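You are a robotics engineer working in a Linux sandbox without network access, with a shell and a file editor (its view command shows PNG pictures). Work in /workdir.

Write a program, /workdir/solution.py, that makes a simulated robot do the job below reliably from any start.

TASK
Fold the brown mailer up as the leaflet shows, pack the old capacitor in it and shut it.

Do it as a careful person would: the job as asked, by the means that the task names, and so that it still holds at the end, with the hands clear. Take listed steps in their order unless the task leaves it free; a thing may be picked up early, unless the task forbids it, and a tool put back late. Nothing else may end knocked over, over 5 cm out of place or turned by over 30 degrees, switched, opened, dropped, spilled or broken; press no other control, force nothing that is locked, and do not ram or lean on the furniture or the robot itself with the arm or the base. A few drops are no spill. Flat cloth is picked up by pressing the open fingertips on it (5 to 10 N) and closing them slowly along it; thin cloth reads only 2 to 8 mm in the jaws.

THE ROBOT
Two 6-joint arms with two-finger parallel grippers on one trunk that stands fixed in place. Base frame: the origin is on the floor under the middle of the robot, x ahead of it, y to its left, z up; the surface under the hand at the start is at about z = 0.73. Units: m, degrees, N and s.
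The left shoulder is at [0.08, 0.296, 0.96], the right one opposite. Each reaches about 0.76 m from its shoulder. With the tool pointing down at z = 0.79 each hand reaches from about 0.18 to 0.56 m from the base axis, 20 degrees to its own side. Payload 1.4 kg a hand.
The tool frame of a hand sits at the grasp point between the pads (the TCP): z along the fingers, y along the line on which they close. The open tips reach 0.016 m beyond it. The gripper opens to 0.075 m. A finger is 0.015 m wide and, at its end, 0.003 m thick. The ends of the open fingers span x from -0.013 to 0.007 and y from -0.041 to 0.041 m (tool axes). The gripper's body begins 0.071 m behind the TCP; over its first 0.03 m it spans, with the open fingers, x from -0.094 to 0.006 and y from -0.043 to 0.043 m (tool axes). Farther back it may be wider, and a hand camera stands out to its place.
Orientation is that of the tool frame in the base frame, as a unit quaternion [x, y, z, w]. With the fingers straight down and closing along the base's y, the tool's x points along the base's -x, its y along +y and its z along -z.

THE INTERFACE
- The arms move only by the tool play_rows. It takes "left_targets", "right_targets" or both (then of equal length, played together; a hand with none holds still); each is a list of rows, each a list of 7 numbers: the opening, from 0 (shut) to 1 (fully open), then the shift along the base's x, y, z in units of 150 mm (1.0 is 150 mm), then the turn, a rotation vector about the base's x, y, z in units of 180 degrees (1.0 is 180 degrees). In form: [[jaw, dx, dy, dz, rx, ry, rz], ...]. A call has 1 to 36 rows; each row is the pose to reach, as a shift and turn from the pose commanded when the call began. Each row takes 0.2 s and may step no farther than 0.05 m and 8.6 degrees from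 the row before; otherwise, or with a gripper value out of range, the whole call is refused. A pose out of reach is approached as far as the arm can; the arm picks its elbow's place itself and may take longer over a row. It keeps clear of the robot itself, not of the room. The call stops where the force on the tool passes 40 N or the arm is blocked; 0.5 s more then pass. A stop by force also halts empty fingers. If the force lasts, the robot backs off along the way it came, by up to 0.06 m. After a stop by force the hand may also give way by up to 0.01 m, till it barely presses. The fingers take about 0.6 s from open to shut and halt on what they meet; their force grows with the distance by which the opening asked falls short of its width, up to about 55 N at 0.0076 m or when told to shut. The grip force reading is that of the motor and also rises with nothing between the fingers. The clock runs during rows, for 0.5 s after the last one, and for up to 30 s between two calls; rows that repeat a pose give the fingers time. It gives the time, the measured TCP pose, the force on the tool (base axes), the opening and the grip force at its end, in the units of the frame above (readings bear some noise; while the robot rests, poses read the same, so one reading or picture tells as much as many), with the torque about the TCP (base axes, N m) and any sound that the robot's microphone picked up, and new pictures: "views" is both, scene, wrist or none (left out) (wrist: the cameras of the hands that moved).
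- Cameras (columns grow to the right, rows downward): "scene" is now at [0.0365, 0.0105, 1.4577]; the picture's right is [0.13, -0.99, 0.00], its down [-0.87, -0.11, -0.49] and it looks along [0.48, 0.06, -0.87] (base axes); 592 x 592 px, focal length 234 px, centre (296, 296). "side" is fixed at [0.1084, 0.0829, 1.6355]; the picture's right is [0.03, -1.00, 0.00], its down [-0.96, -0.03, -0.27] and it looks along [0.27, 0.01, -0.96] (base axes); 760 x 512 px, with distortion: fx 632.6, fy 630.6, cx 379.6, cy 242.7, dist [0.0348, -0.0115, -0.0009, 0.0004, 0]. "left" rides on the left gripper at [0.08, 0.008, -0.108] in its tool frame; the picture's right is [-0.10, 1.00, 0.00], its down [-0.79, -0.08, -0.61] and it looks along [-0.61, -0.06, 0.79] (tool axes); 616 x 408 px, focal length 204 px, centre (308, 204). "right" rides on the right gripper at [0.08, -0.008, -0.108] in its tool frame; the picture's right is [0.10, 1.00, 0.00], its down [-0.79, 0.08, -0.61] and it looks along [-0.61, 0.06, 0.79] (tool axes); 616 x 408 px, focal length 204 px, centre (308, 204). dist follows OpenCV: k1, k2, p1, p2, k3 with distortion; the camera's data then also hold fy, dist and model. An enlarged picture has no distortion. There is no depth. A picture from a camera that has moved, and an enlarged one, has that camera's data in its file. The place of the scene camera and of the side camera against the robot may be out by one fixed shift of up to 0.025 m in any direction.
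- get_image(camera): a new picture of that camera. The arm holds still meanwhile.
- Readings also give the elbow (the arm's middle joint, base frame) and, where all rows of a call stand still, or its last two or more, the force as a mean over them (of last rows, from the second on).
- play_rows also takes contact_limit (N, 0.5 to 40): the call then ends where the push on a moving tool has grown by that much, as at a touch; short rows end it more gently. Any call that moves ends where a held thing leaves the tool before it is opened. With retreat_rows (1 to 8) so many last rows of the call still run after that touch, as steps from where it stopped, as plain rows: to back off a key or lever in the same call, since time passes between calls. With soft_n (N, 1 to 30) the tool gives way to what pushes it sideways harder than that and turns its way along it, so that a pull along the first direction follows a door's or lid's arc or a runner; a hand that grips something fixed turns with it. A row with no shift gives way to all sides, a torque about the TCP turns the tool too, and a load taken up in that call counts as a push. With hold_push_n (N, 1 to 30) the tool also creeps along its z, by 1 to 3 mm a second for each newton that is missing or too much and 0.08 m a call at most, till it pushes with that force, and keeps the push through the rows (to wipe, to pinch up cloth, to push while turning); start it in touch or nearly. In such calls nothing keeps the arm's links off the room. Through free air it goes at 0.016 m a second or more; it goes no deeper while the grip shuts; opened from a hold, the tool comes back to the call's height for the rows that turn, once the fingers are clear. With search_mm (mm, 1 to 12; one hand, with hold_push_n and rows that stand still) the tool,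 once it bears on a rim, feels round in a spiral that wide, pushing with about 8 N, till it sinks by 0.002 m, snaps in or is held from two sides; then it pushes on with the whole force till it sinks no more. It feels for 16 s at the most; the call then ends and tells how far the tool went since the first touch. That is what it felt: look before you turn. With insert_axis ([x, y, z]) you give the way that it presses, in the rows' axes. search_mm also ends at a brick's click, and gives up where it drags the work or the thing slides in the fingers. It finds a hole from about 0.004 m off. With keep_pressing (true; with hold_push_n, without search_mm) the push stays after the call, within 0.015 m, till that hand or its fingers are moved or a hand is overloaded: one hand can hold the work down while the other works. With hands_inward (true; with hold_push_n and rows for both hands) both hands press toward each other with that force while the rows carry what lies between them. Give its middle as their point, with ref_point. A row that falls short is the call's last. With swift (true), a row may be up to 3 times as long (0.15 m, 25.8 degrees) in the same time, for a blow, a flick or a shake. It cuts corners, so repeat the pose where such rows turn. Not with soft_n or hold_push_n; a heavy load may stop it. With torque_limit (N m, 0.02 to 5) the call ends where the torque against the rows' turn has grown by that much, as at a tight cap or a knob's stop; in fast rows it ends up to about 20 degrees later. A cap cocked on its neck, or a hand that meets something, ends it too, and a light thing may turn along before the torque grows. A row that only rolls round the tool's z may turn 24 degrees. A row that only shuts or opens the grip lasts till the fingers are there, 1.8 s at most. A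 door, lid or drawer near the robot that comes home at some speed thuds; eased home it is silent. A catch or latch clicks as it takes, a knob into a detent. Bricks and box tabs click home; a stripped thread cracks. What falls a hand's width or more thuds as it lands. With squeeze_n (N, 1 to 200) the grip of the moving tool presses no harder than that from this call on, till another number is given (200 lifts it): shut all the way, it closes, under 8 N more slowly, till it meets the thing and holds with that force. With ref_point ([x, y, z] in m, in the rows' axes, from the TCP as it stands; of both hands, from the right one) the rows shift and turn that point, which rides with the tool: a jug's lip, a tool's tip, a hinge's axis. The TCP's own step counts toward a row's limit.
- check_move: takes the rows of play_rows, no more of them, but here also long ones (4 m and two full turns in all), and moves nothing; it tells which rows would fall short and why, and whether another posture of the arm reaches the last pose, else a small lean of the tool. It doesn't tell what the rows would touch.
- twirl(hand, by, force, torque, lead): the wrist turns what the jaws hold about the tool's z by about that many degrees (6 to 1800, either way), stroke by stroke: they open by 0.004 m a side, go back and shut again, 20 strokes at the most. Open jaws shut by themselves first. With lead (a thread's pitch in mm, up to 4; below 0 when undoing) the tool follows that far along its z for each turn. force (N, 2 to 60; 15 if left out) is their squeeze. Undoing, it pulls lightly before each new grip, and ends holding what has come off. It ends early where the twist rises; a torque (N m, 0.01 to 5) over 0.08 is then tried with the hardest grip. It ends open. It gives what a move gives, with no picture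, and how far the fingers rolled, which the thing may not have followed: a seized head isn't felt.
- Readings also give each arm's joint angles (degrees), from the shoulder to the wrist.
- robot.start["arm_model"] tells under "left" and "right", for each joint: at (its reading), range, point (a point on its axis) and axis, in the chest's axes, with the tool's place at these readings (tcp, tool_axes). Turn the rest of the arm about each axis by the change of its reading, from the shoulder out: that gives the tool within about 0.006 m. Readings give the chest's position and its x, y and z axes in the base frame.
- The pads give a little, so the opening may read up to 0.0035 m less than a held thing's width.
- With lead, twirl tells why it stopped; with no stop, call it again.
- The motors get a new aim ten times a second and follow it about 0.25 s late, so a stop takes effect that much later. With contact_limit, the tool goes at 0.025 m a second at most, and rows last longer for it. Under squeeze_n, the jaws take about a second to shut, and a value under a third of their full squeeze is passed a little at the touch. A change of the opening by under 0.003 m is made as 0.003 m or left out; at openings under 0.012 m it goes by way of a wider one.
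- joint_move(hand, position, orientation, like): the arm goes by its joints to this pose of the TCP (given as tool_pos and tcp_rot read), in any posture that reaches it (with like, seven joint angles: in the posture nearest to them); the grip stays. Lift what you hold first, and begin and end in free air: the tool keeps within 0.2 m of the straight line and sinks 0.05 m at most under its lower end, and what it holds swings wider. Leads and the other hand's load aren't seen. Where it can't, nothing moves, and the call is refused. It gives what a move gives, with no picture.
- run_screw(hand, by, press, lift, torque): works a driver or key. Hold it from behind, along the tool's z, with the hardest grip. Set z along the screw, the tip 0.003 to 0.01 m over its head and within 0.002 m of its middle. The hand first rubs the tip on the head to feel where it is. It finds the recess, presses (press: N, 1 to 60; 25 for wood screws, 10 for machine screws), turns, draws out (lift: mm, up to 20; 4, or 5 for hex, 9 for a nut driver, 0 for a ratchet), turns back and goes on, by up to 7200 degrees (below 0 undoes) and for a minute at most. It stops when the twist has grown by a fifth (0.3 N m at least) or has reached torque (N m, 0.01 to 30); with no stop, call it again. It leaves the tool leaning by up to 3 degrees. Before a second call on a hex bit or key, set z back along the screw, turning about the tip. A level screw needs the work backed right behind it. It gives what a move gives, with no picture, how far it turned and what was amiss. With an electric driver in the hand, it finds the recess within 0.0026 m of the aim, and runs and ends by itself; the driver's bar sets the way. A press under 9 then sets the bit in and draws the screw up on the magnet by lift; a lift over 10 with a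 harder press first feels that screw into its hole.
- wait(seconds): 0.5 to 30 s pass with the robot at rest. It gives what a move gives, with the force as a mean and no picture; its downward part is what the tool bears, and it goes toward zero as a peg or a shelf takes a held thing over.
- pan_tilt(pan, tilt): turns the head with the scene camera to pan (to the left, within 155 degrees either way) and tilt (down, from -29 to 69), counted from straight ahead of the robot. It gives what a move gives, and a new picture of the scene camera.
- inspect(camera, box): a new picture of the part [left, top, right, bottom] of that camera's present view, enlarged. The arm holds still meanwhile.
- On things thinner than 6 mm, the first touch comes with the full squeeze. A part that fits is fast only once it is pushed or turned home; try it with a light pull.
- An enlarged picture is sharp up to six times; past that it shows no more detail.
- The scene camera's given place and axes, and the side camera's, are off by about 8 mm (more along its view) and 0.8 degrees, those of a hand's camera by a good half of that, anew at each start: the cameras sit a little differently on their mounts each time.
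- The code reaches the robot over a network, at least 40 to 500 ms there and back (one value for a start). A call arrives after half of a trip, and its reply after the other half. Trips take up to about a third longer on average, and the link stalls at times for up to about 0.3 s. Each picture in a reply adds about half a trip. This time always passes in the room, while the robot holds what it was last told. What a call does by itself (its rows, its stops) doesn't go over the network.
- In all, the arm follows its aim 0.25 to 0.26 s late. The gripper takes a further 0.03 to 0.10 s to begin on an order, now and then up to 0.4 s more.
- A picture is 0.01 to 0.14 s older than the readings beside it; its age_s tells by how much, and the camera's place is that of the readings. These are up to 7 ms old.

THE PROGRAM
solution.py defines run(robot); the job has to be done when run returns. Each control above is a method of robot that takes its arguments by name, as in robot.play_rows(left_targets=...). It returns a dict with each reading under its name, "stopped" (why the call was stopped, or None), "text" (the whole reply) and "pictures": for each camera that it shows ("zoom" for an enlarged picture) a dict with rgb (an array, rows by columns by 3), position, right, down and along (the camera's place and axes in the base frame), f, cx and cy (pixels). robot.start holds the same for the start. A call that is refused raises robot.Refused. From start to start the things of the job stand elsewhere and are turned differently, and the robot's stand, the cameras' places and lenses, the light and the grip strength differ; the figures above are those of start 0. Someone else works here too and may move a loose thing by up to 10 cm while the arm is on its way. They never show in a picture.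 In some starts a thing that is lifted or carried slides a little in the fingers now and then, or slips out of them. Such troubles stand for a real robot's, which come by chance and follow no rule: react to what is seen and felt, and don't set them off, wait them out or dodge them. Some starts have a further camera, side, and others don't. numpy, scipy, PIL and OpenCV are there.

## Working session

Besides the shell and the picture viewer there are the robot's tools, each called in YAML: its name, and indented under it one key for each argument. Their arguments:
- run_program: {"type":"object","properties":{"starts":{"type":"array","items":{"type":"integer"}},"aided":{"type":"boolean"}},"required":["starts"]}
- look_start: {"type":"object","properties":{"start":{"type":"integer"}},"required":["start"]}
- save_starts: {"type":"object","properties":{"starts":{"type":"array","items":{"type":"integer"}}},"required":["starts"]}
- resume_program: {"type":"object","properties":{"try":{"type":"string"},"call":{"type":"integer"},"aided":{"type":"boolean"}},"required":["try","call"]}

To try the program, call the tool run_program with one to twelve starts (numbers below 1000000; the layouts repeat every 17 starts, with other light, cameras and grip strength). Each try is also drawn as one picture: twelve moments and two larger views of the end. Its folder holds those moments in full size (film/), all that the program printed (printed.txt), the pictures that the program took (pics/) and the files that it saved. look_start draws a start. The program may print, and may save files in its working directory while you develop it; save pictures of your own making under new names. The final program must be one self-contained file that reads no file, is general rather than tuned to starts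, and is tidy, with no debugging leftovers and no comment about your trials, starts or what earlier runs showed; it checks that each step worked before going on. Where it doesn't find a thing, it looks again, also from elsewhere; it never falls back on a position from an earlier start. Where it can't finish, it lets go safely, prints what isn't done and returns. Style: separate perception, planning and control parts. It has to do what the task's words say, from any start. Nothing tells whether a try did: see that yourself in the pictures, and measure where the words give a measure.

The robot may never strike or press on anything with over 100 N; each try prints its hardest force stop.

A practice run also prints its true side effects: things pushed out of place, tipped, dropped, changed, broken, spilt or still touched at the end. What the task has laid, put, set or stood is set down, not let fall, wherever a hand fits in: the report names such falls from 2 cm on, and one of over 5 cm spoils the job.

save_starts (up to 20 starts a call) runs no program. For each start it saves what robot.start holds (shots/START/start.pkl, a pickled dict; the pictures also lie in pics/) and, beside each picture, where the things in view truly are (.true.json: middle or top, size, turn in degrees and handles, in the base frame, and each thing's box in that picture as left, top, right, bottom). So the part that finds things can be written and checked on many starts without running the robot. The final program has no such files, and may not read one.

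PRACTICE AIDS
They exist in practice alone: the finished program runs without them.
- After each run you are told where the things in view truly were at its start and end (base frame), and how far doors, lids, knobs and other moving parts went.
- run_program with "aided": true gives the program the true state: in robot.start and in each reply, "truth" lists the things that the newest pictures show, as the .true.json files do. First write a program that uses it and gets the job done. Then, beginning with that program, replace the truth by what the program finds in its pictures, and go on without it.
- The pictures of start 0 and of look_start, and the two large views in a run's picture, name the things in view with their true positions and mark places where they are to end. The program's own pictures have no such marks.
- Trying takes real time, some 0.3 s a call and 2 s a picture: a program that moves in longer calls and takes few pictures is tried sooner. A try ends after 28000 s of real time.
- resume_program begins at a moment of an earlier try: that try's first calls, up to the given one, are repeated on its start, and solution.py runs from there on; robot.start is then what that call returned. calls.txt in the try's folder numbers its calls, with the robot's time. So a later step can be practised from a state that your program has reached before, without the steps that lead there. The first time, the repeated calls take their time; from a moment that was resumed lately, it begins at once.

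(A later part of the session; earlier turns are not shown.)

```bash
cd /workdir && cat dev/base.py dev/kin.py dev/flat.py dev/mot.py dev/setup12.py dev/curl1.py dev/e8.py
```

```text
import numpy as np, cv2, pickle, time
from scipy.spatial.transform import Rotation as Rot
np.set_printoptions(precision=4,suppress=True,linewidth=200)
HANDS=('left','right')
def rv(v): return Rot.from_rotvec(v).as_matrix()
def Rz(d): return rv([0,0,np.radians(d)])
def Ry(d): return rv([0,np.radians(d),0])
def Rx(d): return rv([np.radians(d),0,0])
DOWN=np.diag([-1.,1,-1])
def logR(R): return Rot.from_matrix(R).as_rotvec()
class Dev:
    def __init__(s,robot):
        s.r=robot; s.last=robot.start; s.log=[]
        s.cmd={h:s.pose(h) for h in HANDS}
        s.jaw={h:min(1,s.last[h+'_opening']/0.075) for h in HANDS}
    def pose(s,h): return np.array(s.last[h+'_tool_pos'],float),Rot.from_quat(s.last[h+'_tcp_rot']).as_matrix()
    def rec(s,kind,r,**kw):
        s.last={**s.last,**r}
        s.log.append(dict(kind=kind,cmd={h:(s.cmd[h][0].copy(),s.cmd[h][1].copy()) for h in HANDS},r={k:v for k,v in r.items()},**kw))
        return r
    def save(s,name='log.pkl'): pickle.dump(s.log,open(name,'wb'))
    def jm(s,h,p,R,**kw):
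        r=s.r.joint_move(hand=h,position=[float(x) for x in p],orientation=[float(x) for x in Rot.from_matrix(R).as_quat()],**kw)
        s.cmd[h]=(np.array(p,float),R.copy())
        return s.rec('jm',r)
    def play(s,paths,**kw):
        n=max(len(v) for v in paths.values())
        for h in paths: paths[h]=paths[h]+[paths[h][-1]]*(n-len(paths[h]))
        for i in range(0,n,36):
            a={}
            for h,P in paths.items():
                p0,R0=s.cmd[h]
                a[h+'_targets']=[[float(j)]+list(map(float,(p-p0)/0.15))+list(map(float,logR(R@R0.T)/np.pi)) for p,R,j in P[i:i+36]]
            r=s.r.play_rows(**a,**kw)
            for h,P in paths.items():
                p,R,j=P[i:i+36][-1]; s.cmd[h]=(p,R); s.jaw[h]=j
            s.rec('rows',r,hands=list(paths))
            if r['stopped']:
                print('STOP',r['stopped'])
                for h in paths: s.cmd[h]=s.pose(h)
                break
        return r
    def line(s,a,b,step=0.03,ang=7):
        (p0,R0,j0),(p1,R1,j1)=a,b
        w=logR(R1@R0.T)
        n=int(max(1,np.ceil(np.linalg.norm(p1-p0)/step),np.ceil(np.degrees(np.linalg.norm(w))/ang)))
        return [(p0+(p1-p0)*k/n,rv(w*k/n)@R0,j1) for k in range(1,n+1)]
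    def path(s,h,wps,step=0.03,ang=7):
        cur=(s.cmd[h][0],s.cmd[h][1],s.jaw[h]); out=[]
        for w in wps:
            w=tuple(w)+(None,)*(3-len(w))
            nx=(cur[0] if w[0] is None else np.array(w[0],float),cur[1] if w[1] is None else w[1],cur[2] if w[2] is None else w[2])
            out+=s.line(cur,nx,step,ang); cur=nx
        return out
    def go(s,h,p=None,R=None,jaw=None,step=0.03,ang=7,**kw):
        return s.play({h:s.path(h,[(p,R,jaw)],step,ang)},**kw)
    def err(s,h):
        p,R=s.pose(h); return np.r_[(p-s.cmd[h][0])*1000,np.degrees(logR(R@s.cmd[h][1].T))].round(1)
    def zoom(s,cam,box): return s.rec('zoom',s.r.inspect(camera=cam,box=[int(b) for b in box]),cam=cam)
    def img(s,cam): return s.rec('img',s.r.get_image(camera=cam),cam=cam)
def project(c,P):
    d=np.asarray(P,float)-c['position']; z=d@c['along']
    return np.stack([d@c['right']/z*c['f']+c['cx'],d@c['down']/z*c['f']+c['cy']],-1)
def axis_rot(a,t):
    x,y,z=a; c,s=np.cos(t),np.sin(t); C=1-c
    return np.array([[c+x*x*C,x*y*C-z*s,x*z*C+y*s],[x*y*C+z*s,c+y*y*C,y*z*C-x*s],[x*z*C-y*s,y*z*C+x*s,c+z*z*C]])
def rotvec(R):
    v=np.array([R[2,1]-R[1,2],R[0,2]-R[2,0],R[1,0]-R[0,1]])/2; s=np.linalg.norm(v); c=(np.trace(R)-1)/2
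    if s<1e-6 and c<0: return logR(R)
    return v if s<1e-9 else v/s*np.arctan2(s,c)
class Chain:
    USED=[0,1,3,4,5,6]
    def __init__(s,start,h):
        m=start['arm_model'][h]; U=s.USED
        o=np.array([0,0,round(start['chest position'][2],3)])
        s.at=np.radians(m['at'])[U]; s.lim=np.radians(m['range'])[U]
        s.pt=np.array(m['point'])[U]+o; s.ax=np.array(m['axis'])[U]; s.ax/=np.linalg.norm(s.ax,axis=1)[:,None]
        s.tcp=np.array(m['tcp'])+o
        u,_,vt=np.linalg.svd(np.array(m['tool_axes']).T); s.R=u@vt
    def fk(s,q,full=False):
        R=np.eye(3); t=np.zeros(3); P=[];A=[];F=[]
        for i in range(6):
            P.append(R@s.pt[i]+t); A.append(R@s.ax[i])
            Ri=axis_rot(s.ax[i],q[i]-s.at[i]); t=t+R@(s.pt[i]-Ri@s.pt[i]); R=R@Ri; F.append((R,t))
        p=R@s.tcp+t
        if full: return p,R@s.R,np.array(P),np.array(A),F
        return p,R@s.R
    def jac(s,q):
        p,R,P,A,_=s.fk(q,True)
        return p,R,np.vstack([np.cross(A,p-P).T,A.T])
    def ik(s,p,R,q=None,it=40,clip=True):
        q=np.array(s.at if q is None else q,float)
        for _ in range(it):
            p1,R1,J=s.jac(q); e=np.r_[p-p1,0.2*rotvec(R@R1.T)]
            if np.linalg.norm(e)<2e-5: break
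            J[3:]*=0.2
            d=np.linalg.solve(J.T@J+1e-5*np.eye(6),J.T@e)
            q=q+d*min(1,0.5/np.abs(d).max())
            if clip: q=np.clip(q,s.lim[:,0],s.lim[:,1])
        return q,np.linalg.norm(e)
def joints(r,h): return np.radians(r[h+'_joint angles'])[Chain.USED]
HALF=[(0,-95),(5.5,-96.3),(9.3,-100),(10.6,-105.2),(90,-105.2),(90,-103.5),(115.5,-102.5),(140,-88),(140,-62),(136,-57.5),(136,-55.5),(145,-55.5),(145,-52),(201,-49),(201,-38),(204,-37),(204,-20),(201,-19),
(201,19),(204,20),(204,37),(201,38),(201,49),(145,52),(145,55.5),(136,55.5),(136,57.5),(140,62),(140,87.5),(115.5,102),(90,103.5),(90,105),(83,105),(83,108),(92,110),(103,119.5),(115,135),(124.5,152),(124.5,188),(83,203),(83,210),(78,210),(78,233),(76.3,241.4),(71.6,248.6),(64.4,253.3),(56,255),(0,255)]
OUTLINE=np.array(HALF+[(-x,y) for x,y in HALF[-2:0:-1]],float)/1000
SLOTS=[np.array([(sx*87.2+a,sy*28.3+b) for a,b in ((-2.3,-11.2),(-2.3,11.2),(2.3,11.2),(2.3,-11.2))])/1000 for sx in(-1,1) for sy in(-1,1)]
def edge_samples(polys,step=0.004):
    P=[];T=[]
    for poly in polys:
        for a,b in zip(poly,np.roll(poly,-1,0)):
            L=np.linalg.norm(b-a)
            if L<0.007: continue
            n=max(1,int((L-0.003)/step))
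            for k in range(n): P.append(a+(b-a)*(0.0015+(L-0.003)*(k+.5)/n)/L); T.append((b-a)/L)
    return np.array(P),np.array(T)
def brownness(rgb):
    f=cv2.GaussianBlur(rgb.astype('f4'),(0,0),0.7)
    return (f[...,0]-f[...,2])/(f[...,0]+f[...,2]+30), f
def sample(im,uv): return cv2.remap(im,uv[...,0].astype('f4'),uv[...,1].astype('f4'),cv2.INTER_LINEAR,borderMode=cv2.BORDER_CONSTANT,borderValue=np.nan)
def fit_flat(pic,Rw,tw,draw=None,ranges=(30,20,12,8,5,3,3)):
    """pose of the blank (in the picture's nominal base frame)"""
    B,f=brownness(pic['rgb']); RB=f[...,0]-f[...,2]; Y=f.mean(2)
    P,T=edge_samples([OUTLINE]+SLOTS); N=np.c_[T[:,1],-T[:,0]]
    P=np.c_[P,np.full(len(P),0.0015)];T=np.c_[T,0*T[:,0]];N=np.c_[N,0*N[:,0]]
    cam=np.array(pic['position']); C=np.array([pic['right'],pic['down'],pic['along']])
    for rg in ranges:
        Q=P.copy()
        facing=((cam-(P@Rw.T+tw))*(N@Rw.T)).sum(1)>0
        Q[facing,2]=-0.0015
        W=Q@Rw.T+tw; uv=project(pic,W); t=project(pic,W+1e-3*T@Rw.T)-uv; t/=np.linalg.norm(t,axis=1)[:,None]
        n=np.c_[t[:,1],-t[:,0]]; n*=np.sign((n*(project(pic,W+1e-3*N@Rw.T)-uv)).sum(1))[:,None]
        s=np.arange(-rg-3,rg+3.01,0.5); U=uv[:,None]+s[None,:,None]*n[:,None]
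        b=sample(B,U); y=sample(Y,U)
        g=np.nan_to_num(b[:,:-6]-b[:,6:]); g[np.nan_to_num(y[:,6:])<45]=0
        k=g.argmax(1); ok=(g.max(1)>0.06)&(k>0)&(k<g.shape[1]-1)&(((W-cam)@C[2])>0.03)
        i=np.arange(len(k)); km=np.clip(k,1,g.shape[1]-2)
        a,m,c=g[i,km-1],g[i,km],g[i,km+1]
        d=s[km+3]+0.25*np.clip((a-c)/(a-2*m+c-1e-9),-1,1)
        J=np.zeros((len(P),6))
        for j in range(6):
            e=np.eye(3)[j%3]*1e-4
            J[:,j]=((project(pic,W+(e if j<3 else np.cross(e,W-tw)))-uv)*n).sum(1)/1e-4
        x=np.zeros(6)
        for _ in range(8):
            res=d-J@x; w=ok/(1+(res/max(0.7,rg/5))**2)
            x=np.linalg.solve(J.T@(J*w[:,None])+np.diag([1e3]*3+[1e2]*3),J.T@(w*d))
        tw=tw+x[:3]; Rw=rv(x[3:])@Rw
    res=d-J@x; good=ok&(abs(res)<1.5)
    if draw is not None:
        im=pic['rgb'][...,::-1].copy()
        for u,gd in zip(uv,good):
            if abs(u).max()<3000: cv2.circle(im,tuple(int(v) for v in u.round()),1,(0,255,0) if gd else (0,0,255),-1)
        draw.append(im)
    return Rw,tw,good.sum(),res[good].std()
TIP=0.016
KP=np.array([80,80,80,10,10,10.])
class Arm:
    def __init__(s,start,h):
        s.h=h; s.K=Chain(start,h); s.off=np.zeros(6); s.q=joints(start,h); s.read(start)
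        s.qc=s.q.copy(); s.goal=s.q.copy(); s.jaw=min(1,start[h+'_opening']/0.075); s.slip=np.zeros(6); s.F=np.zeros(3); s.pt=np.array([0,0,TIP])
    def read(s,r):
        h=s.h
        s.q=s.K.ik(np.array(r[h+'_tool_pos']),Rot.from_quat(r[h+'_tcp_rot']).as_matrix(),joints(r,h),it=3,clip=False)[0]
        s.opening=r[h+'_opening']
    def pose(s,q=None):
        p,R=s.K.fk((s.q if q is None else q)+s.off); return p+R@s.pt,R
    def solve(s,p,R,q):
        q,e=s.K.ik(p-R@s.pt,R,q+s.off); return q-s.off,e
    def band(s,q):
        p=s.K.fk(q)[0]; rad=np.hypot(*(p-s.K.pt[0])[:2])
        return np.radians([0.3,0.6+3*(rad-0.33),0.55,0.45,0.5,0.5]),np.radians([0,-0.12,0,0,0,0])
    def tipjac(s,q):
        p,R,P,A,_=s.K.fk(q+s.off,True); return np.cross(A,p+R@s.pt-P).T
    def force(s):
        """force the tip exerts, from servo deflection"""
        d,b=s.band(s.q); w=1/(d*KP)
        return np.linalg.lstsq(s.tipjac(s.q).T*w[:,None],(s.qc-s.q-b)*KP*w,rcond=None)[0]
    def commands(s,path):
        out=[]; q=s.goal; slip=s.slip
        for p,R,jaw,F in path:
            q1,e=s.solve(p,R,q)
            if e>0.002: raise RuntimeError(f'{s.h} out of reach {p} {e:.3f} {np.degrees(q1).round()}')
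            dq=q1-q; slip=slip+(np.sign(dq)-slip)*np.minimum(1,abs(dq)/np.radians(0.15)); q=q1
            d,b=s.band(q)
            out.append((q,q+b+d*slip+s.tipjac(q).T@F/KP,slip,jaw,F))
        return out
class Bot:
    def __init__(s,robot):
        s.r=robot; s.last=dict(robot.start); s.A={h:Arm(robot.start,h) for h in HANDS}; s.log=[]
        s.FR=np.eye(3); s.Ft=np.zeros(3)
    def note(s,r):
        s.last={**s.last,**r}
        if 'left_tool_pos' in r:
            for a in s.A.values(): a.read(r)
        return r
    def point(s,h,x=0,y=0,z=16): s.A[h].pt=np.array([x,y,z])/1000
    def frame(s,t,yaw): s.FR=Rz(yaw); s.Ft=np.array(t,float)
    def W(s,p): return s.Ft+s.FR@(np.asarray(p,float)/1000)
    def M(s,p): return (np.asarray(p)-s.Ft)@s.FR*1000
    def tip(s,h,goal=False):
        p,R=s.A[h].pose(s.A[h].goal if goal else None); return s.M(p),s.FR.T@R
    def jm(s,h,p,R):
        a=s.A[h]; q,e=a.solve(p,R,a.q); pc,Rc=a.K.fk(q)
        s.note(s.r.joint_move(hand=h,position=[float(x) for x in pc],orientation=[float(x) for x in Rot.from_matrix(Rc).as_quat()]))
        a.qc=q.copy(); a.goal=q.copy(); a.slip=np.zeros(6); a.F=np.zeros(3)
    def send(s,C,**kw):
        n=max(len(v) for v in C.values())
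        C={h:v+[v[-1]]*(n-len(v)) for h,v in C.items()}
        for i in range(0,n,36):
            args={}
            for h,v in C.items():
                a=s.A[h]; p0,R0=a.K.fk(a.qc); rows=[]
                for q,qc,slip,jaw,F in v[i:i+36]:
                    p,R=a.K.fk(qc); rows.append([float(jaw)]+[float(x) for x in np.r_[(p-p0)/0.15,rotvec(R@R0.T)/np.pi]])
                args[h+'_targets']=rows
            r=s.note(s.r.play_rows(**args,**kw))
            for h,v in C.items():
                a=s.A[h]; a.goal,a.qc,a.slip,a.jaw,a.F=v[i:i+36][-1]
                if r['stopped']: a.qc=a.q.copy(); a.goal=a.q.copy(); a.slip=np.zeros(6); a.F=np.zeros(3)
            extra=[l for l in r['text'].split('\n') if l and not l.startswith(('stops so','left_','right_','chest','head','time','left joints','right joints'))]
            if extra or r['stopped']: print('  NOTE',r['stopped'],extra)
            if r['stopped'] and 'left the tool' in r['stopped']: return r
            if r['stopped'] or any('out of reach' in l for l in extra): raise RuntimeError('stopped')
        return r
    def path(s,h,wps,step=25,ang=6):
        """waypoints (p mm,R,jaw,F) in the work frame; None keeps"""
        a=s.A[h]; cur=s.tip(h,True)+(a.jaw,s.FR.T@a.F); out=[]
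        for w in wps:
            w=tuple(w)+(None,)*(4-len(w))
            nx=[c if x is None else x for c,x in zip(cur,w)]; nx[0]=np.asarray(nx[0],float); nx[3]=np.asarray(nx[3],float)
            v=rotvec(nx[1]@cur[1].T)
            n=int(max(1,np.ceil(np.linalg.norm(nx[0]-cur[0])/step),np.ceil(np.degrees(np.linalg.norm(v))/ang),np.ceil(np.linalg.norm(nx[3]-cur[3])/1.5)))
            for k in range(1,n+1):
                t=k/n; out.append((s.W(cur[0]+(nx[0]-cur[0])*t),s.FR@rv(v*t)@cur[1],nx[2],s.FR@(cur[3]+(nx[3]-cur[3])*t)))
            cur=nx
        return a.commands(out)
    def go(s,h,*wps,step=25,ang=6,**kw): return s.send({h:s.path(h,wps,step,ang)},**kw)
    def go2(s,L,R,step=25,ang=6,**kw): return s.send({'left':s.path('left',L,step,ang),'right':s.path('right',R,step,ang)},**kw)
    def settle(s,h,tol=1.0,n=3):
        a=s.A[h]
        for _ in range(n):
            if np.linalg.norm(a.pose()[0]-a.pose(a.goal)[0])*1000<tol: break
            e=a.goal-a.q; d,b=a.band(a.goal); move=abs(e)>np.radians(0.08)
            lag=a.qc-a.q
            qc=np.where(move,np.where(lag*e>0.4*d*abs(e),a.qc+e,a.goal+b+0.8*d*np.sign(e)),a.qc)
            s.send({h:[(a.goal,qc,np.clip((qc-a.goal-b)/d,-1,1),a.jaw,a.F)]})
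    def truth(s):
        return {t['name'].replace('brown mailer','').strip():t for t in s.last['truth']}
    def show(s,tag,h=None,keys=None):
        T=s.truth(); o=tag
        if h:
            p=s.tip(h)[0]; o+=f' tip {p.round(1)} err {(p-s.tip(h,True)[0]).round(1)} F {(s.FR.T@s.A[h].force()).round(1)}'
        o+=' | '+' '.join(f"{''.join(w[0] for w in n.split())}={t['now']:.1f}" for n,t in sorted(T.items()) if 'now' in t and abs(t['now'])>0.3)
        if '' in T: o+=f" | box {s.M(T['']['centre']).round()} {T['']['yaw']} tilt {T['']['tilt']}"
        print(o)
    def look(s,size=150,c=(0,0,30),cam='scene'):
        pic=s.r.start['pictures'][cam] if not hasattr(s,'scene') else s.scene
        u=project(pic,s.W(c)); w=size*pic['f']/750
        return s.note(s.r.inspect(camera=cam,box=[int(u[0]-w),int(u[1]-w),int(u[0]+w),int(u[1]+w)]))
def tool(heading,tilt,roll=0):
    """fingers lean `tilt` from straight down so that they point toward `heading` (deg in the work frame); roll 0: camera behind/below, 180: above"""
    return Rz(heading)@Ry(-tilt)@DOWN@Rz(roll)
def setup(robot):
    B=Bot(robot); B.A['left'].off=np.radians([-0.07,0.64,-0.34,0.25,0.56,-0.46]); B.A['right'].off=np.radians([0.07,-1.03,2.23,-3.0,-0.2,3.0])
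    B.frame([0.408,-0.046,0.730],-96.2)
    B.jm('left',np.array([0.33,0.15,0.92]),DOWN); B.jm('right',np.array([0.33,-0.28,0.92]),DOWN)
    return B
Z=[0,0,0]
CAM={'left':([2.95,-6.21,-1.76],[0.23,-0.43,0.15]),'right':([4.05,1.96,-2.36],[0.1,0.16,0.04])}
def seen_tip(B,h):
    pic=B.note(B.r.get_image(camera=h))['pictures'][h]; a=B.A[h]
    R0=B.FR;t0=B.Ft+[0,0,0.0015]
    p,R=a.K.fk(a.q); p1,R1=a.K.fk(a.q+a.off); DR=R1@R.T
    Rw,tw,n,sd=fit_flat(pic,DR.T@R0,DR.T@(t0-p1)+p,ranges=(15,10,6,4,3,3))
    DR=R0@Rw.T; pt=DR@(p-tw)+t0; Rt=DR@R@rv(-np.radians(CAM[h][1])); pt=pt-Rt@np.array(CAM[h][0])/1000
    q,_=a.K.ik(pt,Rt,a.q)
    return B.M(pt+Rt@a.pt).round(1),int(n),np.degrees(q-a.q-a.off).round(1)
up=np.array([0,0,1.])
def grip_R(head,lean,beta,flip):
    """head: direction from flap edge to the hinge; lean>0 fingers point to the hinge; beta: tilt along the hinge"""
    return Rz(head)@Ry(-lean)@Rx(beta)@DOWN@Rz(90*flip)
def lean_of(B,h,d):
    y=B.tip(h)[1][:,1]; y=y*np.sign(y@d); return np.degrees(np.arcsin(y[2]))

def ang(B,*names):
    T=B.truth(); return [T[n]['now'] if n in T else np.nan for n in names]

def fold(B,h,name,hinge,head,L,beta,flip,tops,bias=1.0,P=20,gap=11):
    d=Rz(head)@[1,0,0]; e=np.array(hinge,float); R=lambda a:grip_R(head,a,beta,flip); A=B.A[h]
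    sg=np.sign(R(0)[:,1]@d); cx=0 if beta==0 else 6 if R(0)[2,0]<0 else -7
    def width(w): B.point(h,cx,sg*(w/2+1.5))
    def say(t): print(f'{t}: w {A.opening*1000:.1f} lean {lean_of(B,h,d):.1f} f2 {(B.tip(h)[0]-e-B.M(B.truth()[""]["centre"]))@d:.1f} ang',ang(B,*name))
    w=L+gap+10; width(w); p=e+(gap+4)*d+3*up; l0=2.6-bias
    B.go(h,(p+30*up,R(l0),w/75,Z),(p+6*up,),step=10)
    for k,top in enumerate(tops):
        B.go(h,(p-2*up,),(None,None,None,-P*up),step=8)
        if k==0:
            w=L+gap; width(w); B.go(h,(p,None,w/75))
        B.go(h,(p,None,0),(p,),(p,),(p,),(p,),(p,),squeeze_n=9); width(A.opening*1000); B.go(h,(p,)); say(' shut')
        B.go(h,(p,R(-abs(top))),ang=3); width(A.opening*1000); say(f' top {top}')
        if top<0: B.note(B.r.wait(seconds=25)); say(' waited')
        w=A.opening*1000
        B.go(h,(p,R(min(0,-abs(top)+20))),ang=3)
        w=min(L+gap+10,w+25); width(w); B.go(h,(p,None,w/75),(p,),(p,),(p,None,None,Z),(p+4*up,),(p+4*up,R(0)),ang=3); say('   rest')
    B.go(h,(p+70*up,)); B.show('off')

def run(robot):
    B=setup(robot); B.A['right'].off[0]-=np.radians(0.4)
    h='right'; N=['right back ear']
    fold(B,h,N,[90,75,0],180,50,-30,1,(48,))
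    B.go('left',([-50,20,40],tool(0,45,-90),0)); B.go('left',([-50,20,4],),(None,None,None,[0,0,-18]),step=8)
    e=np.array([90,72,1.5])+B.M(B.truth()['']['centre'])*[1,1,0]; d=np.array([-1,0,0.]); B.point(h,6,0)
    def at(a,F=0,r=38):
        t=np.radians(a); u=np.cos(t)*d-np.sin(t)*up; v=np.sin(t)*d+np.cos(t)*up
        return e-r*u-4.5*v, grip_R(180,np.clip(140-a,10,40),-20,1),0.1,F*v
    B.go(h,([160,75,60],at(10)[1],0.1),([152,75,3],),at(12),step=10)
    lo=12
    for a,t in ((70,0),(70,0),(70,25),(110,0),(110,0),(110,25),(140,0),(140,25),(165,0),(165,25)):
        B.go(h,*[at(b,1.3) for b in np.linspace(lo,a,8)],step=6); A=ang(B,*N)
        if t: B.note(B.r.wait(seconds=t)); A+=ang(B,*N)
        lo=0.5*a-18
        B.go(h,*[at(b) for b in np.linspace(a,lo,12)],step=3); print(a,t,A,ang(B,*N),round(lo),B.A[h].force().round(1))
    B.note(B.r.wait(seconds=25)); B.show('wait'); B.look()
```

View /workdir/start0/pics/000_scene.png

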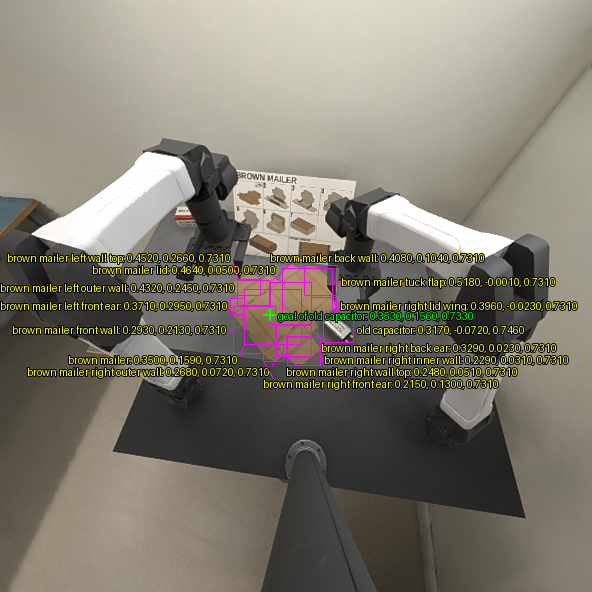

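View /workdir/start0/pics/000_side.png

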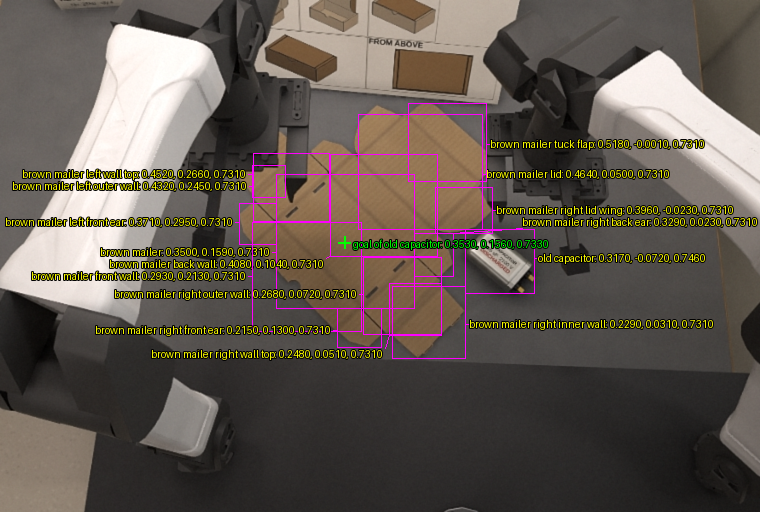

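```bash
cd /workdir && cat start0/pics/000_scene.json; ls shots/12 shots/12/pics; cat shots/12/pics/*scene.true.json | head -c 6000; cat tmp/dry.py v.sh tmp/mont.py
```

```text
{"position": [0.0365, 0.0105, 1.4577], "right": [0.1272, -0.9919, 0.0], "down": [-0.8652, -0.1109, -0.489], "along": [0.485, 0.0622, -0.8723], "f": 234.0, "cx": 296.0, "cy": 296.0, "age_s": 0.099}shots/12:
pics
start.pkl

shots/12/pics:
000_left.json
000_left.png
000_left.true.json
000_right.json
000_right.png
000_right.true.json
000_scene.json
000_scene.png
000_scene.true.json
000_side.json
000_side.png
000_side.true.json
{"time_s": 0.0, "things": [{"name": "brown mailer", "centre": [0.408, -0.046, 0.731], "size": [0.186, 0.108, 0.003], "yaw": -96.0, "tilt": 0, "foot_top_z": [0.73, 0.733], "box": [222, 300, 289, 347]}, {"name": "old capacitor", "centre": [0.505, -0.298, 0.746], "size": [0.101, 0.052, 0.032], "yaw": -76.0, "tilt": 0, "foot_top_z": [0.73, 0.762], "box": [304, 260, 334, 284]}, {"name": "brown mailer inside", "top": [0.412, -0.046, 0.733], "size": [0.142, 0.081], "yaw": -96.0}, {"name": "brown mailer left front ear", "centre": [0.343, 0.076, 0.731], "handles": [[0.349, 0.094, 0.731]], "moves": "turns", "axis": [0.99, -0.11, 0.0], "pivot": [0.338, 0.052, 0.731], "now": -0.0, "shut_open": [90.0, 0.0], "box": [209, 347, 228, 364]}, {"name": "brown mailer left outer wall", "centre": [0.421, 0.073, 0.731], "moves": "turns", "axis": [0.99, -0.11, 0.0], "pivot": [0.418, 0.047, 0.731], "now": -0.0, "shut_open": [90.0, 0.0], "box": [204, 315, 225, 351]}, {"name": "brown mailer front wall", "centre": [0.329, -0.037, 0.731], "moves": "turns", "axis": [0.11, 0.99, 0.0], "pivot": [0.354, -0.04, 0.731], "now": 0.0, "shut_open": [90.0, 0.0], "box": [226, 332, 292, 363]}, {"name": "brown mailer left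 wall top", "centre": [0.424, 0.101, 0.731], "moves": "turns", "axis": [0.99, -0.11, 0.0], "pivot": [0.424, 0.098, 0.731], "now": 0.0, "shut_open": [90.0, 0.0], "box": [202, 318, 207, 350]}, {"name": "brown mailer left inner wall", "centre": [0.427, 0.129, 0.731], "handles": [[0.429, 0.147, 0.731]], "moves": "turns", "axis": [0.99, -0.11, 0.0], "pivot": [0.424, 0.105, 0.731], "now": 0.0, "shut_open": [90.0, 0.0], "box": [184, 318, 205, 353]}, {"name": "brown mailer left back ear", "centre": [0.498, 0.059, 0.731], "handles": [[0.496, 0.077, 0.731]], "moves": "turns", "axis": [0.99, -0.11, 0.0], "pivot": [0.498, 0.035, 0.731], "now": 0.0, "shut_open": [90.0, 0.0], "box": [205, 304, 212, 316]}, {"name": "brown mailer right inner wall", "centre": [0.389, -0.221, 0.731], "handles": [[0.387, -0.238, 0.731]], "moves": "turns", "axis": [-0.99, 0.11, 0.0], "pivot": [0.391, -0.196, 0.731], "now": 0.0, "shut_open": [90.0, 0.0], "box": [299, 294, 323, 326]}, {"name": "brown mailer right front ear", "centre": [0.318, -0.15, 0.731], "handles": [[0.32, -0.169, 0.731]], "moves": "turns", "axis": [-0.99, 0.11, 0.0], "pivot": [0.318, -0.126, 0.731], "now": -0.0, "shut_open": [90.0, 0.0], "box": [288, 329, 307, 347]}, {"name": "brown mailer right wall top", "centre": [0.392, -0.193, 0.731], "moves": "turns", "axis": [-0.99, 0.11, 0.0], "pivot": [0.392, -0.189, 0.731], "now": 0.0, "shut_open": [90.0, 0.0], "box": [297, 297, 308, 326]}, {"name": "brown mailer back wall", "centre": [0.487, -0.054, 0.731], "moves": "turns", "axis": [-0.11, -0.99, 0.0], "pivot": [0.462, -0.052, 0.731], "now": -0.0, "shut_open": [90.0, 0.0], "box": [220, 287, 280, 312]}, {"name": "brown mailer right outer wall", "centre": [0.395, -0.164, 0.731], "moves": "turns", "axis": [-0.99, 0.11, 0.0], "pivot": [0.398, -0.138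, 0.731], "now": -0.0, "shut_open": [90.0, 0.0], "box": [281, 296, 306, 331]}, {"name": "brown mailer right back ear", "centre": [0.473, -0.167, 0.731], "handles": [[0.467, -0.185, 0.731]], "moves": "turns", "axis": [-0.99, 0.11, 0.0], "pivot": [0.478, -0.144, 0.731], "now": 0.0, "shut_open": [90.0, 0.0], "box": [277, 286, 295, 299]}, {"name": "brown mailer left lid wing", "centre": [0.577, 0.037, 0.731], "handles": [[0.59, 0.051, 0.731]], "moves": "turns", "axis": [0.99, -0.11, 0.0], "pivot": [0.572, 0.019, 0.731], "now": 0.0, "shut_open": [90.0, 0.0], "box": [215, 274, 223, 298]}]}# dry run of solution.py against a perfect fake robot (reach check only)
import sys,pickle,json,numpy as np
exec(open('solution.py').read())
sid=int(sys.argv[1]) if len(sys.argv)>1 else 12
st=pickle.load(open(f'shots/{sid}/start.pkl','rb')); st['truth']=json.load(open(f'shots/{sid}/pics/000_scene.true.json'))['things']
class Fake:
    start=st
    class Refused(Exception): pass
    def __init__(s):
        s.K={h:Chain(st,h) for h in HANDS}; s.q={h:joints(st,h) for h in HANDS}; s.n=0
    def rep(s):
        r=dict(st); r['text']=''; s.n+=1
        for h in HANDS:
            p,R=s.K[h].fk(s.q[h]); r[h+'_tool_pos']=p; r[h+'_tcp_rot']=Rot.from_matrix(R).as_quat(); r[h+'_joint angles']=np.insert(np.degrees(s.q[h]),2,0)
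        return r
    def joint_move(s,hand,position,orientation,**k):
        s.q[hand]=s.K[hand].ik(np.array(position),Rot.from_quat(orientation).as_matrix(),s.q[hand])[0]; return s.rep()
    def play_rows(s,**k):
        for h in HANDS:
            p0,R0=s.K[h].fk(s.q[h]); prev=np.zeros(7)
            for row in k.get(h+'_targets',[]):
                row=np.array(row)
                assert np.linalg.norm(row[1:4]-prev[1:4])*.15<.05,('step',h,s.n)
                assert np.degrees(np.linalg.norm(rotvec(rv(row[4:]*np.pi)@rv(prev[4:]*np.pi).T)))<8.6,('turn',h,s.n); prev=row
                s.q[h],e=s.K[h].ik(p0+row[1:4]*.15,rv(row[4:]*np.pi)@R0,s.q[h])
                if e>1e-3: print('LIMIT',h,s.n,np.degrees(s.q[h]).round())
        return s.rep()
    def __getattr__(s,n): return lambda **k:s.rep()
Bot.show=lambda *a,**k:None
run(Fake()); print('dry ok')
#!/bin/bash
# v.sh cols scale idx...   montage of the newest run's pictures (idx into sorted non-start pictures)
cd /workdir; rm -f tmp/a.png; python3 - "$@" <<'P'
import sys,glob,os;sys.path.insert(0,'tmp');from mont import mont
d=os.environ.get('RUN') or sorted(glob.glob('runs/*'),key=os.path.getmtime)[-1]
F=[f for f in sorted(glob.glob(d+'/pics/*.png'),key=lambda f:int(os.path.basename(f).split('_')[0])) if '/000_' not in f]
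print(d,len(F))
I=[int(a) for a in sys.argv[3:]] or range(len(F))
mont([F[i] for i in I],'tmp/a.png',int(sys.argv[1]),float(sys.argv[2]))
P
import sys,cv2,numpy as np
def mont(files,out,cols=3,scale=1.0,labels=None):
    ims=[]
    for i,f in enumerate(files):
        im=cv2.imread(f) if isinstance(f,str) else f
        im=cv2.resize(im,None,fx=scale,fy=scale,interpolation=cv2.INTER_AREA if scale<1 else cv2.INTER_CUBIC)
        lab=labels[i] if labels else (f.split('/')[-1] if isinstance(f,str) else str(i))
        cv2.putText(im,lab,(4,16),cv2.FONT_HERSHEY_SIMPLEX,0.5,(0,255,255),1)
        ims.append(im)
    h=max(i.shape[0] for i in ims);w=max(i.shape[1] for i in ims)
    rows=(len(ims)+cols-1)//cols
    M=np.zeros((h*rows,w*cols,3),np.uint8)
    for k,im in enumerate(ims):
        r,c=divmod(k,cols);M[r*h:r*h+im.shape[0],c*w:c*w+im.shape[1]]=im
    cv2.imwrite(out,M)
if __name__=='__main__':
    mont(sys.argv[4:],sys.argv[1],int(sys.argv[2]),float(sys.argv[3]))
```

```bash
cd /workdir && ls runs | tail -5; ls runs/026*; head -c 2500 runs/026*/printed.txt; echo; head -40 runs/026*/calls.txt | cut -c1-200
```

```text
022_start12
023_start12
024_start12
025_start12
026_start12
calls.txt
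film
film.png
pics
printed.txt
solution.py
 shut: w 62.4 lean 0.4 f2 10.0 ang [0.7]
 top 48: w 45.4 lean -48.4 f2 2.3 ang [51.3]
   rest: w 70.4 lean -0.3 f2 11.9 ang [17.2]
off | rbe=17.2 | box [-3. -0.  2.] -96.0 tilt 0
70 0 [61.6] [21.7] 17 [ 1.   0.4 -0.6]
70 0 [61.5] [21.2] 17 [ 1.   0.7 -1.3]
  NOTE stopped in row 4 (right hand): the held thing left the tool; the commanded pose is now the measured one ['stopped in row 4 (right hand): the held thing left the tool; the commanded pose is now the measured one']
70 25 [39.5, 39.5] [20.1] 17 [ 0.6 -0.1  0.1]
  NOTE stopped in row 4 (right hand): the held thing left the tool; the commanded pose is now the measured one ['stopped in row 4 (right hand): the held thing left the tool; the commanded pose is now the measured one']
110 0 [34.1] [26.9] 37 [-0.1 -0.6  1. ]
110 0 [28.4] [26.9] 37 [-0.2 -0.6  1.3]
110 25 [26.9, 26.9] [26.9] 37 [0.2 0.  0.3]
140 0 [27.1] [27.1] 52 [-0.4 -0.5  0.8]
140 25 [27.1, 27.1] [27.1] 52 [-0.1 -0.3  0.8]
165 0 [27.1] [27.1] 64 [-0.5 -1.1  1.5]
165 25 [27.1, 27.1] [27.1] 64 [-0.4 -0.8  1.3]
wait | low=0.4 rbe=27.1 | box [-14.  -1.   1.] -95.0 tilt 0

1 1.1 s joint_move
2 2.2 s joint_move
3 8.6 s play_rows
4 12.4 s play_rows
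5 13.9 s play_rows
6 20.8 s play_rows
7 21.9 s play_rows
8 26.2 s play_rows
9 28.4 s play_rows
10 34.9 s play_rows
11 36.3 s play_rows
12 39.1 s play_rows
13 43.3 s play_rows
14 48.0 s play_rows
15 50.4 s play_rows
16 55.8 s play_rows
17 58.2 s play_rows
18 63.7 s play_rows
19 65.6 s play_rows
20 91.4 s wait
21 97.8 s play_rows
22 99.7 s play_rows
23 107.7 s play_rows
24 108.8 s play_rows
25 112.8 s play_rows
26 118.2 s play_rows
27 122.1 s play_rows
28 147.9 s wait
29 153.3 s play_rows
30 157.3 s play_rows
31 162.7 s play_rows
32 166.9 s play_rows
33 192.8 s wait
34 198.3 s play_rows
35 202.6 s play_rows
36 210.2 s play_rows
37 214.2 s play_rows
38 240.0 s wait
39 247.6 s play_rows
40 273.4 s wait
```

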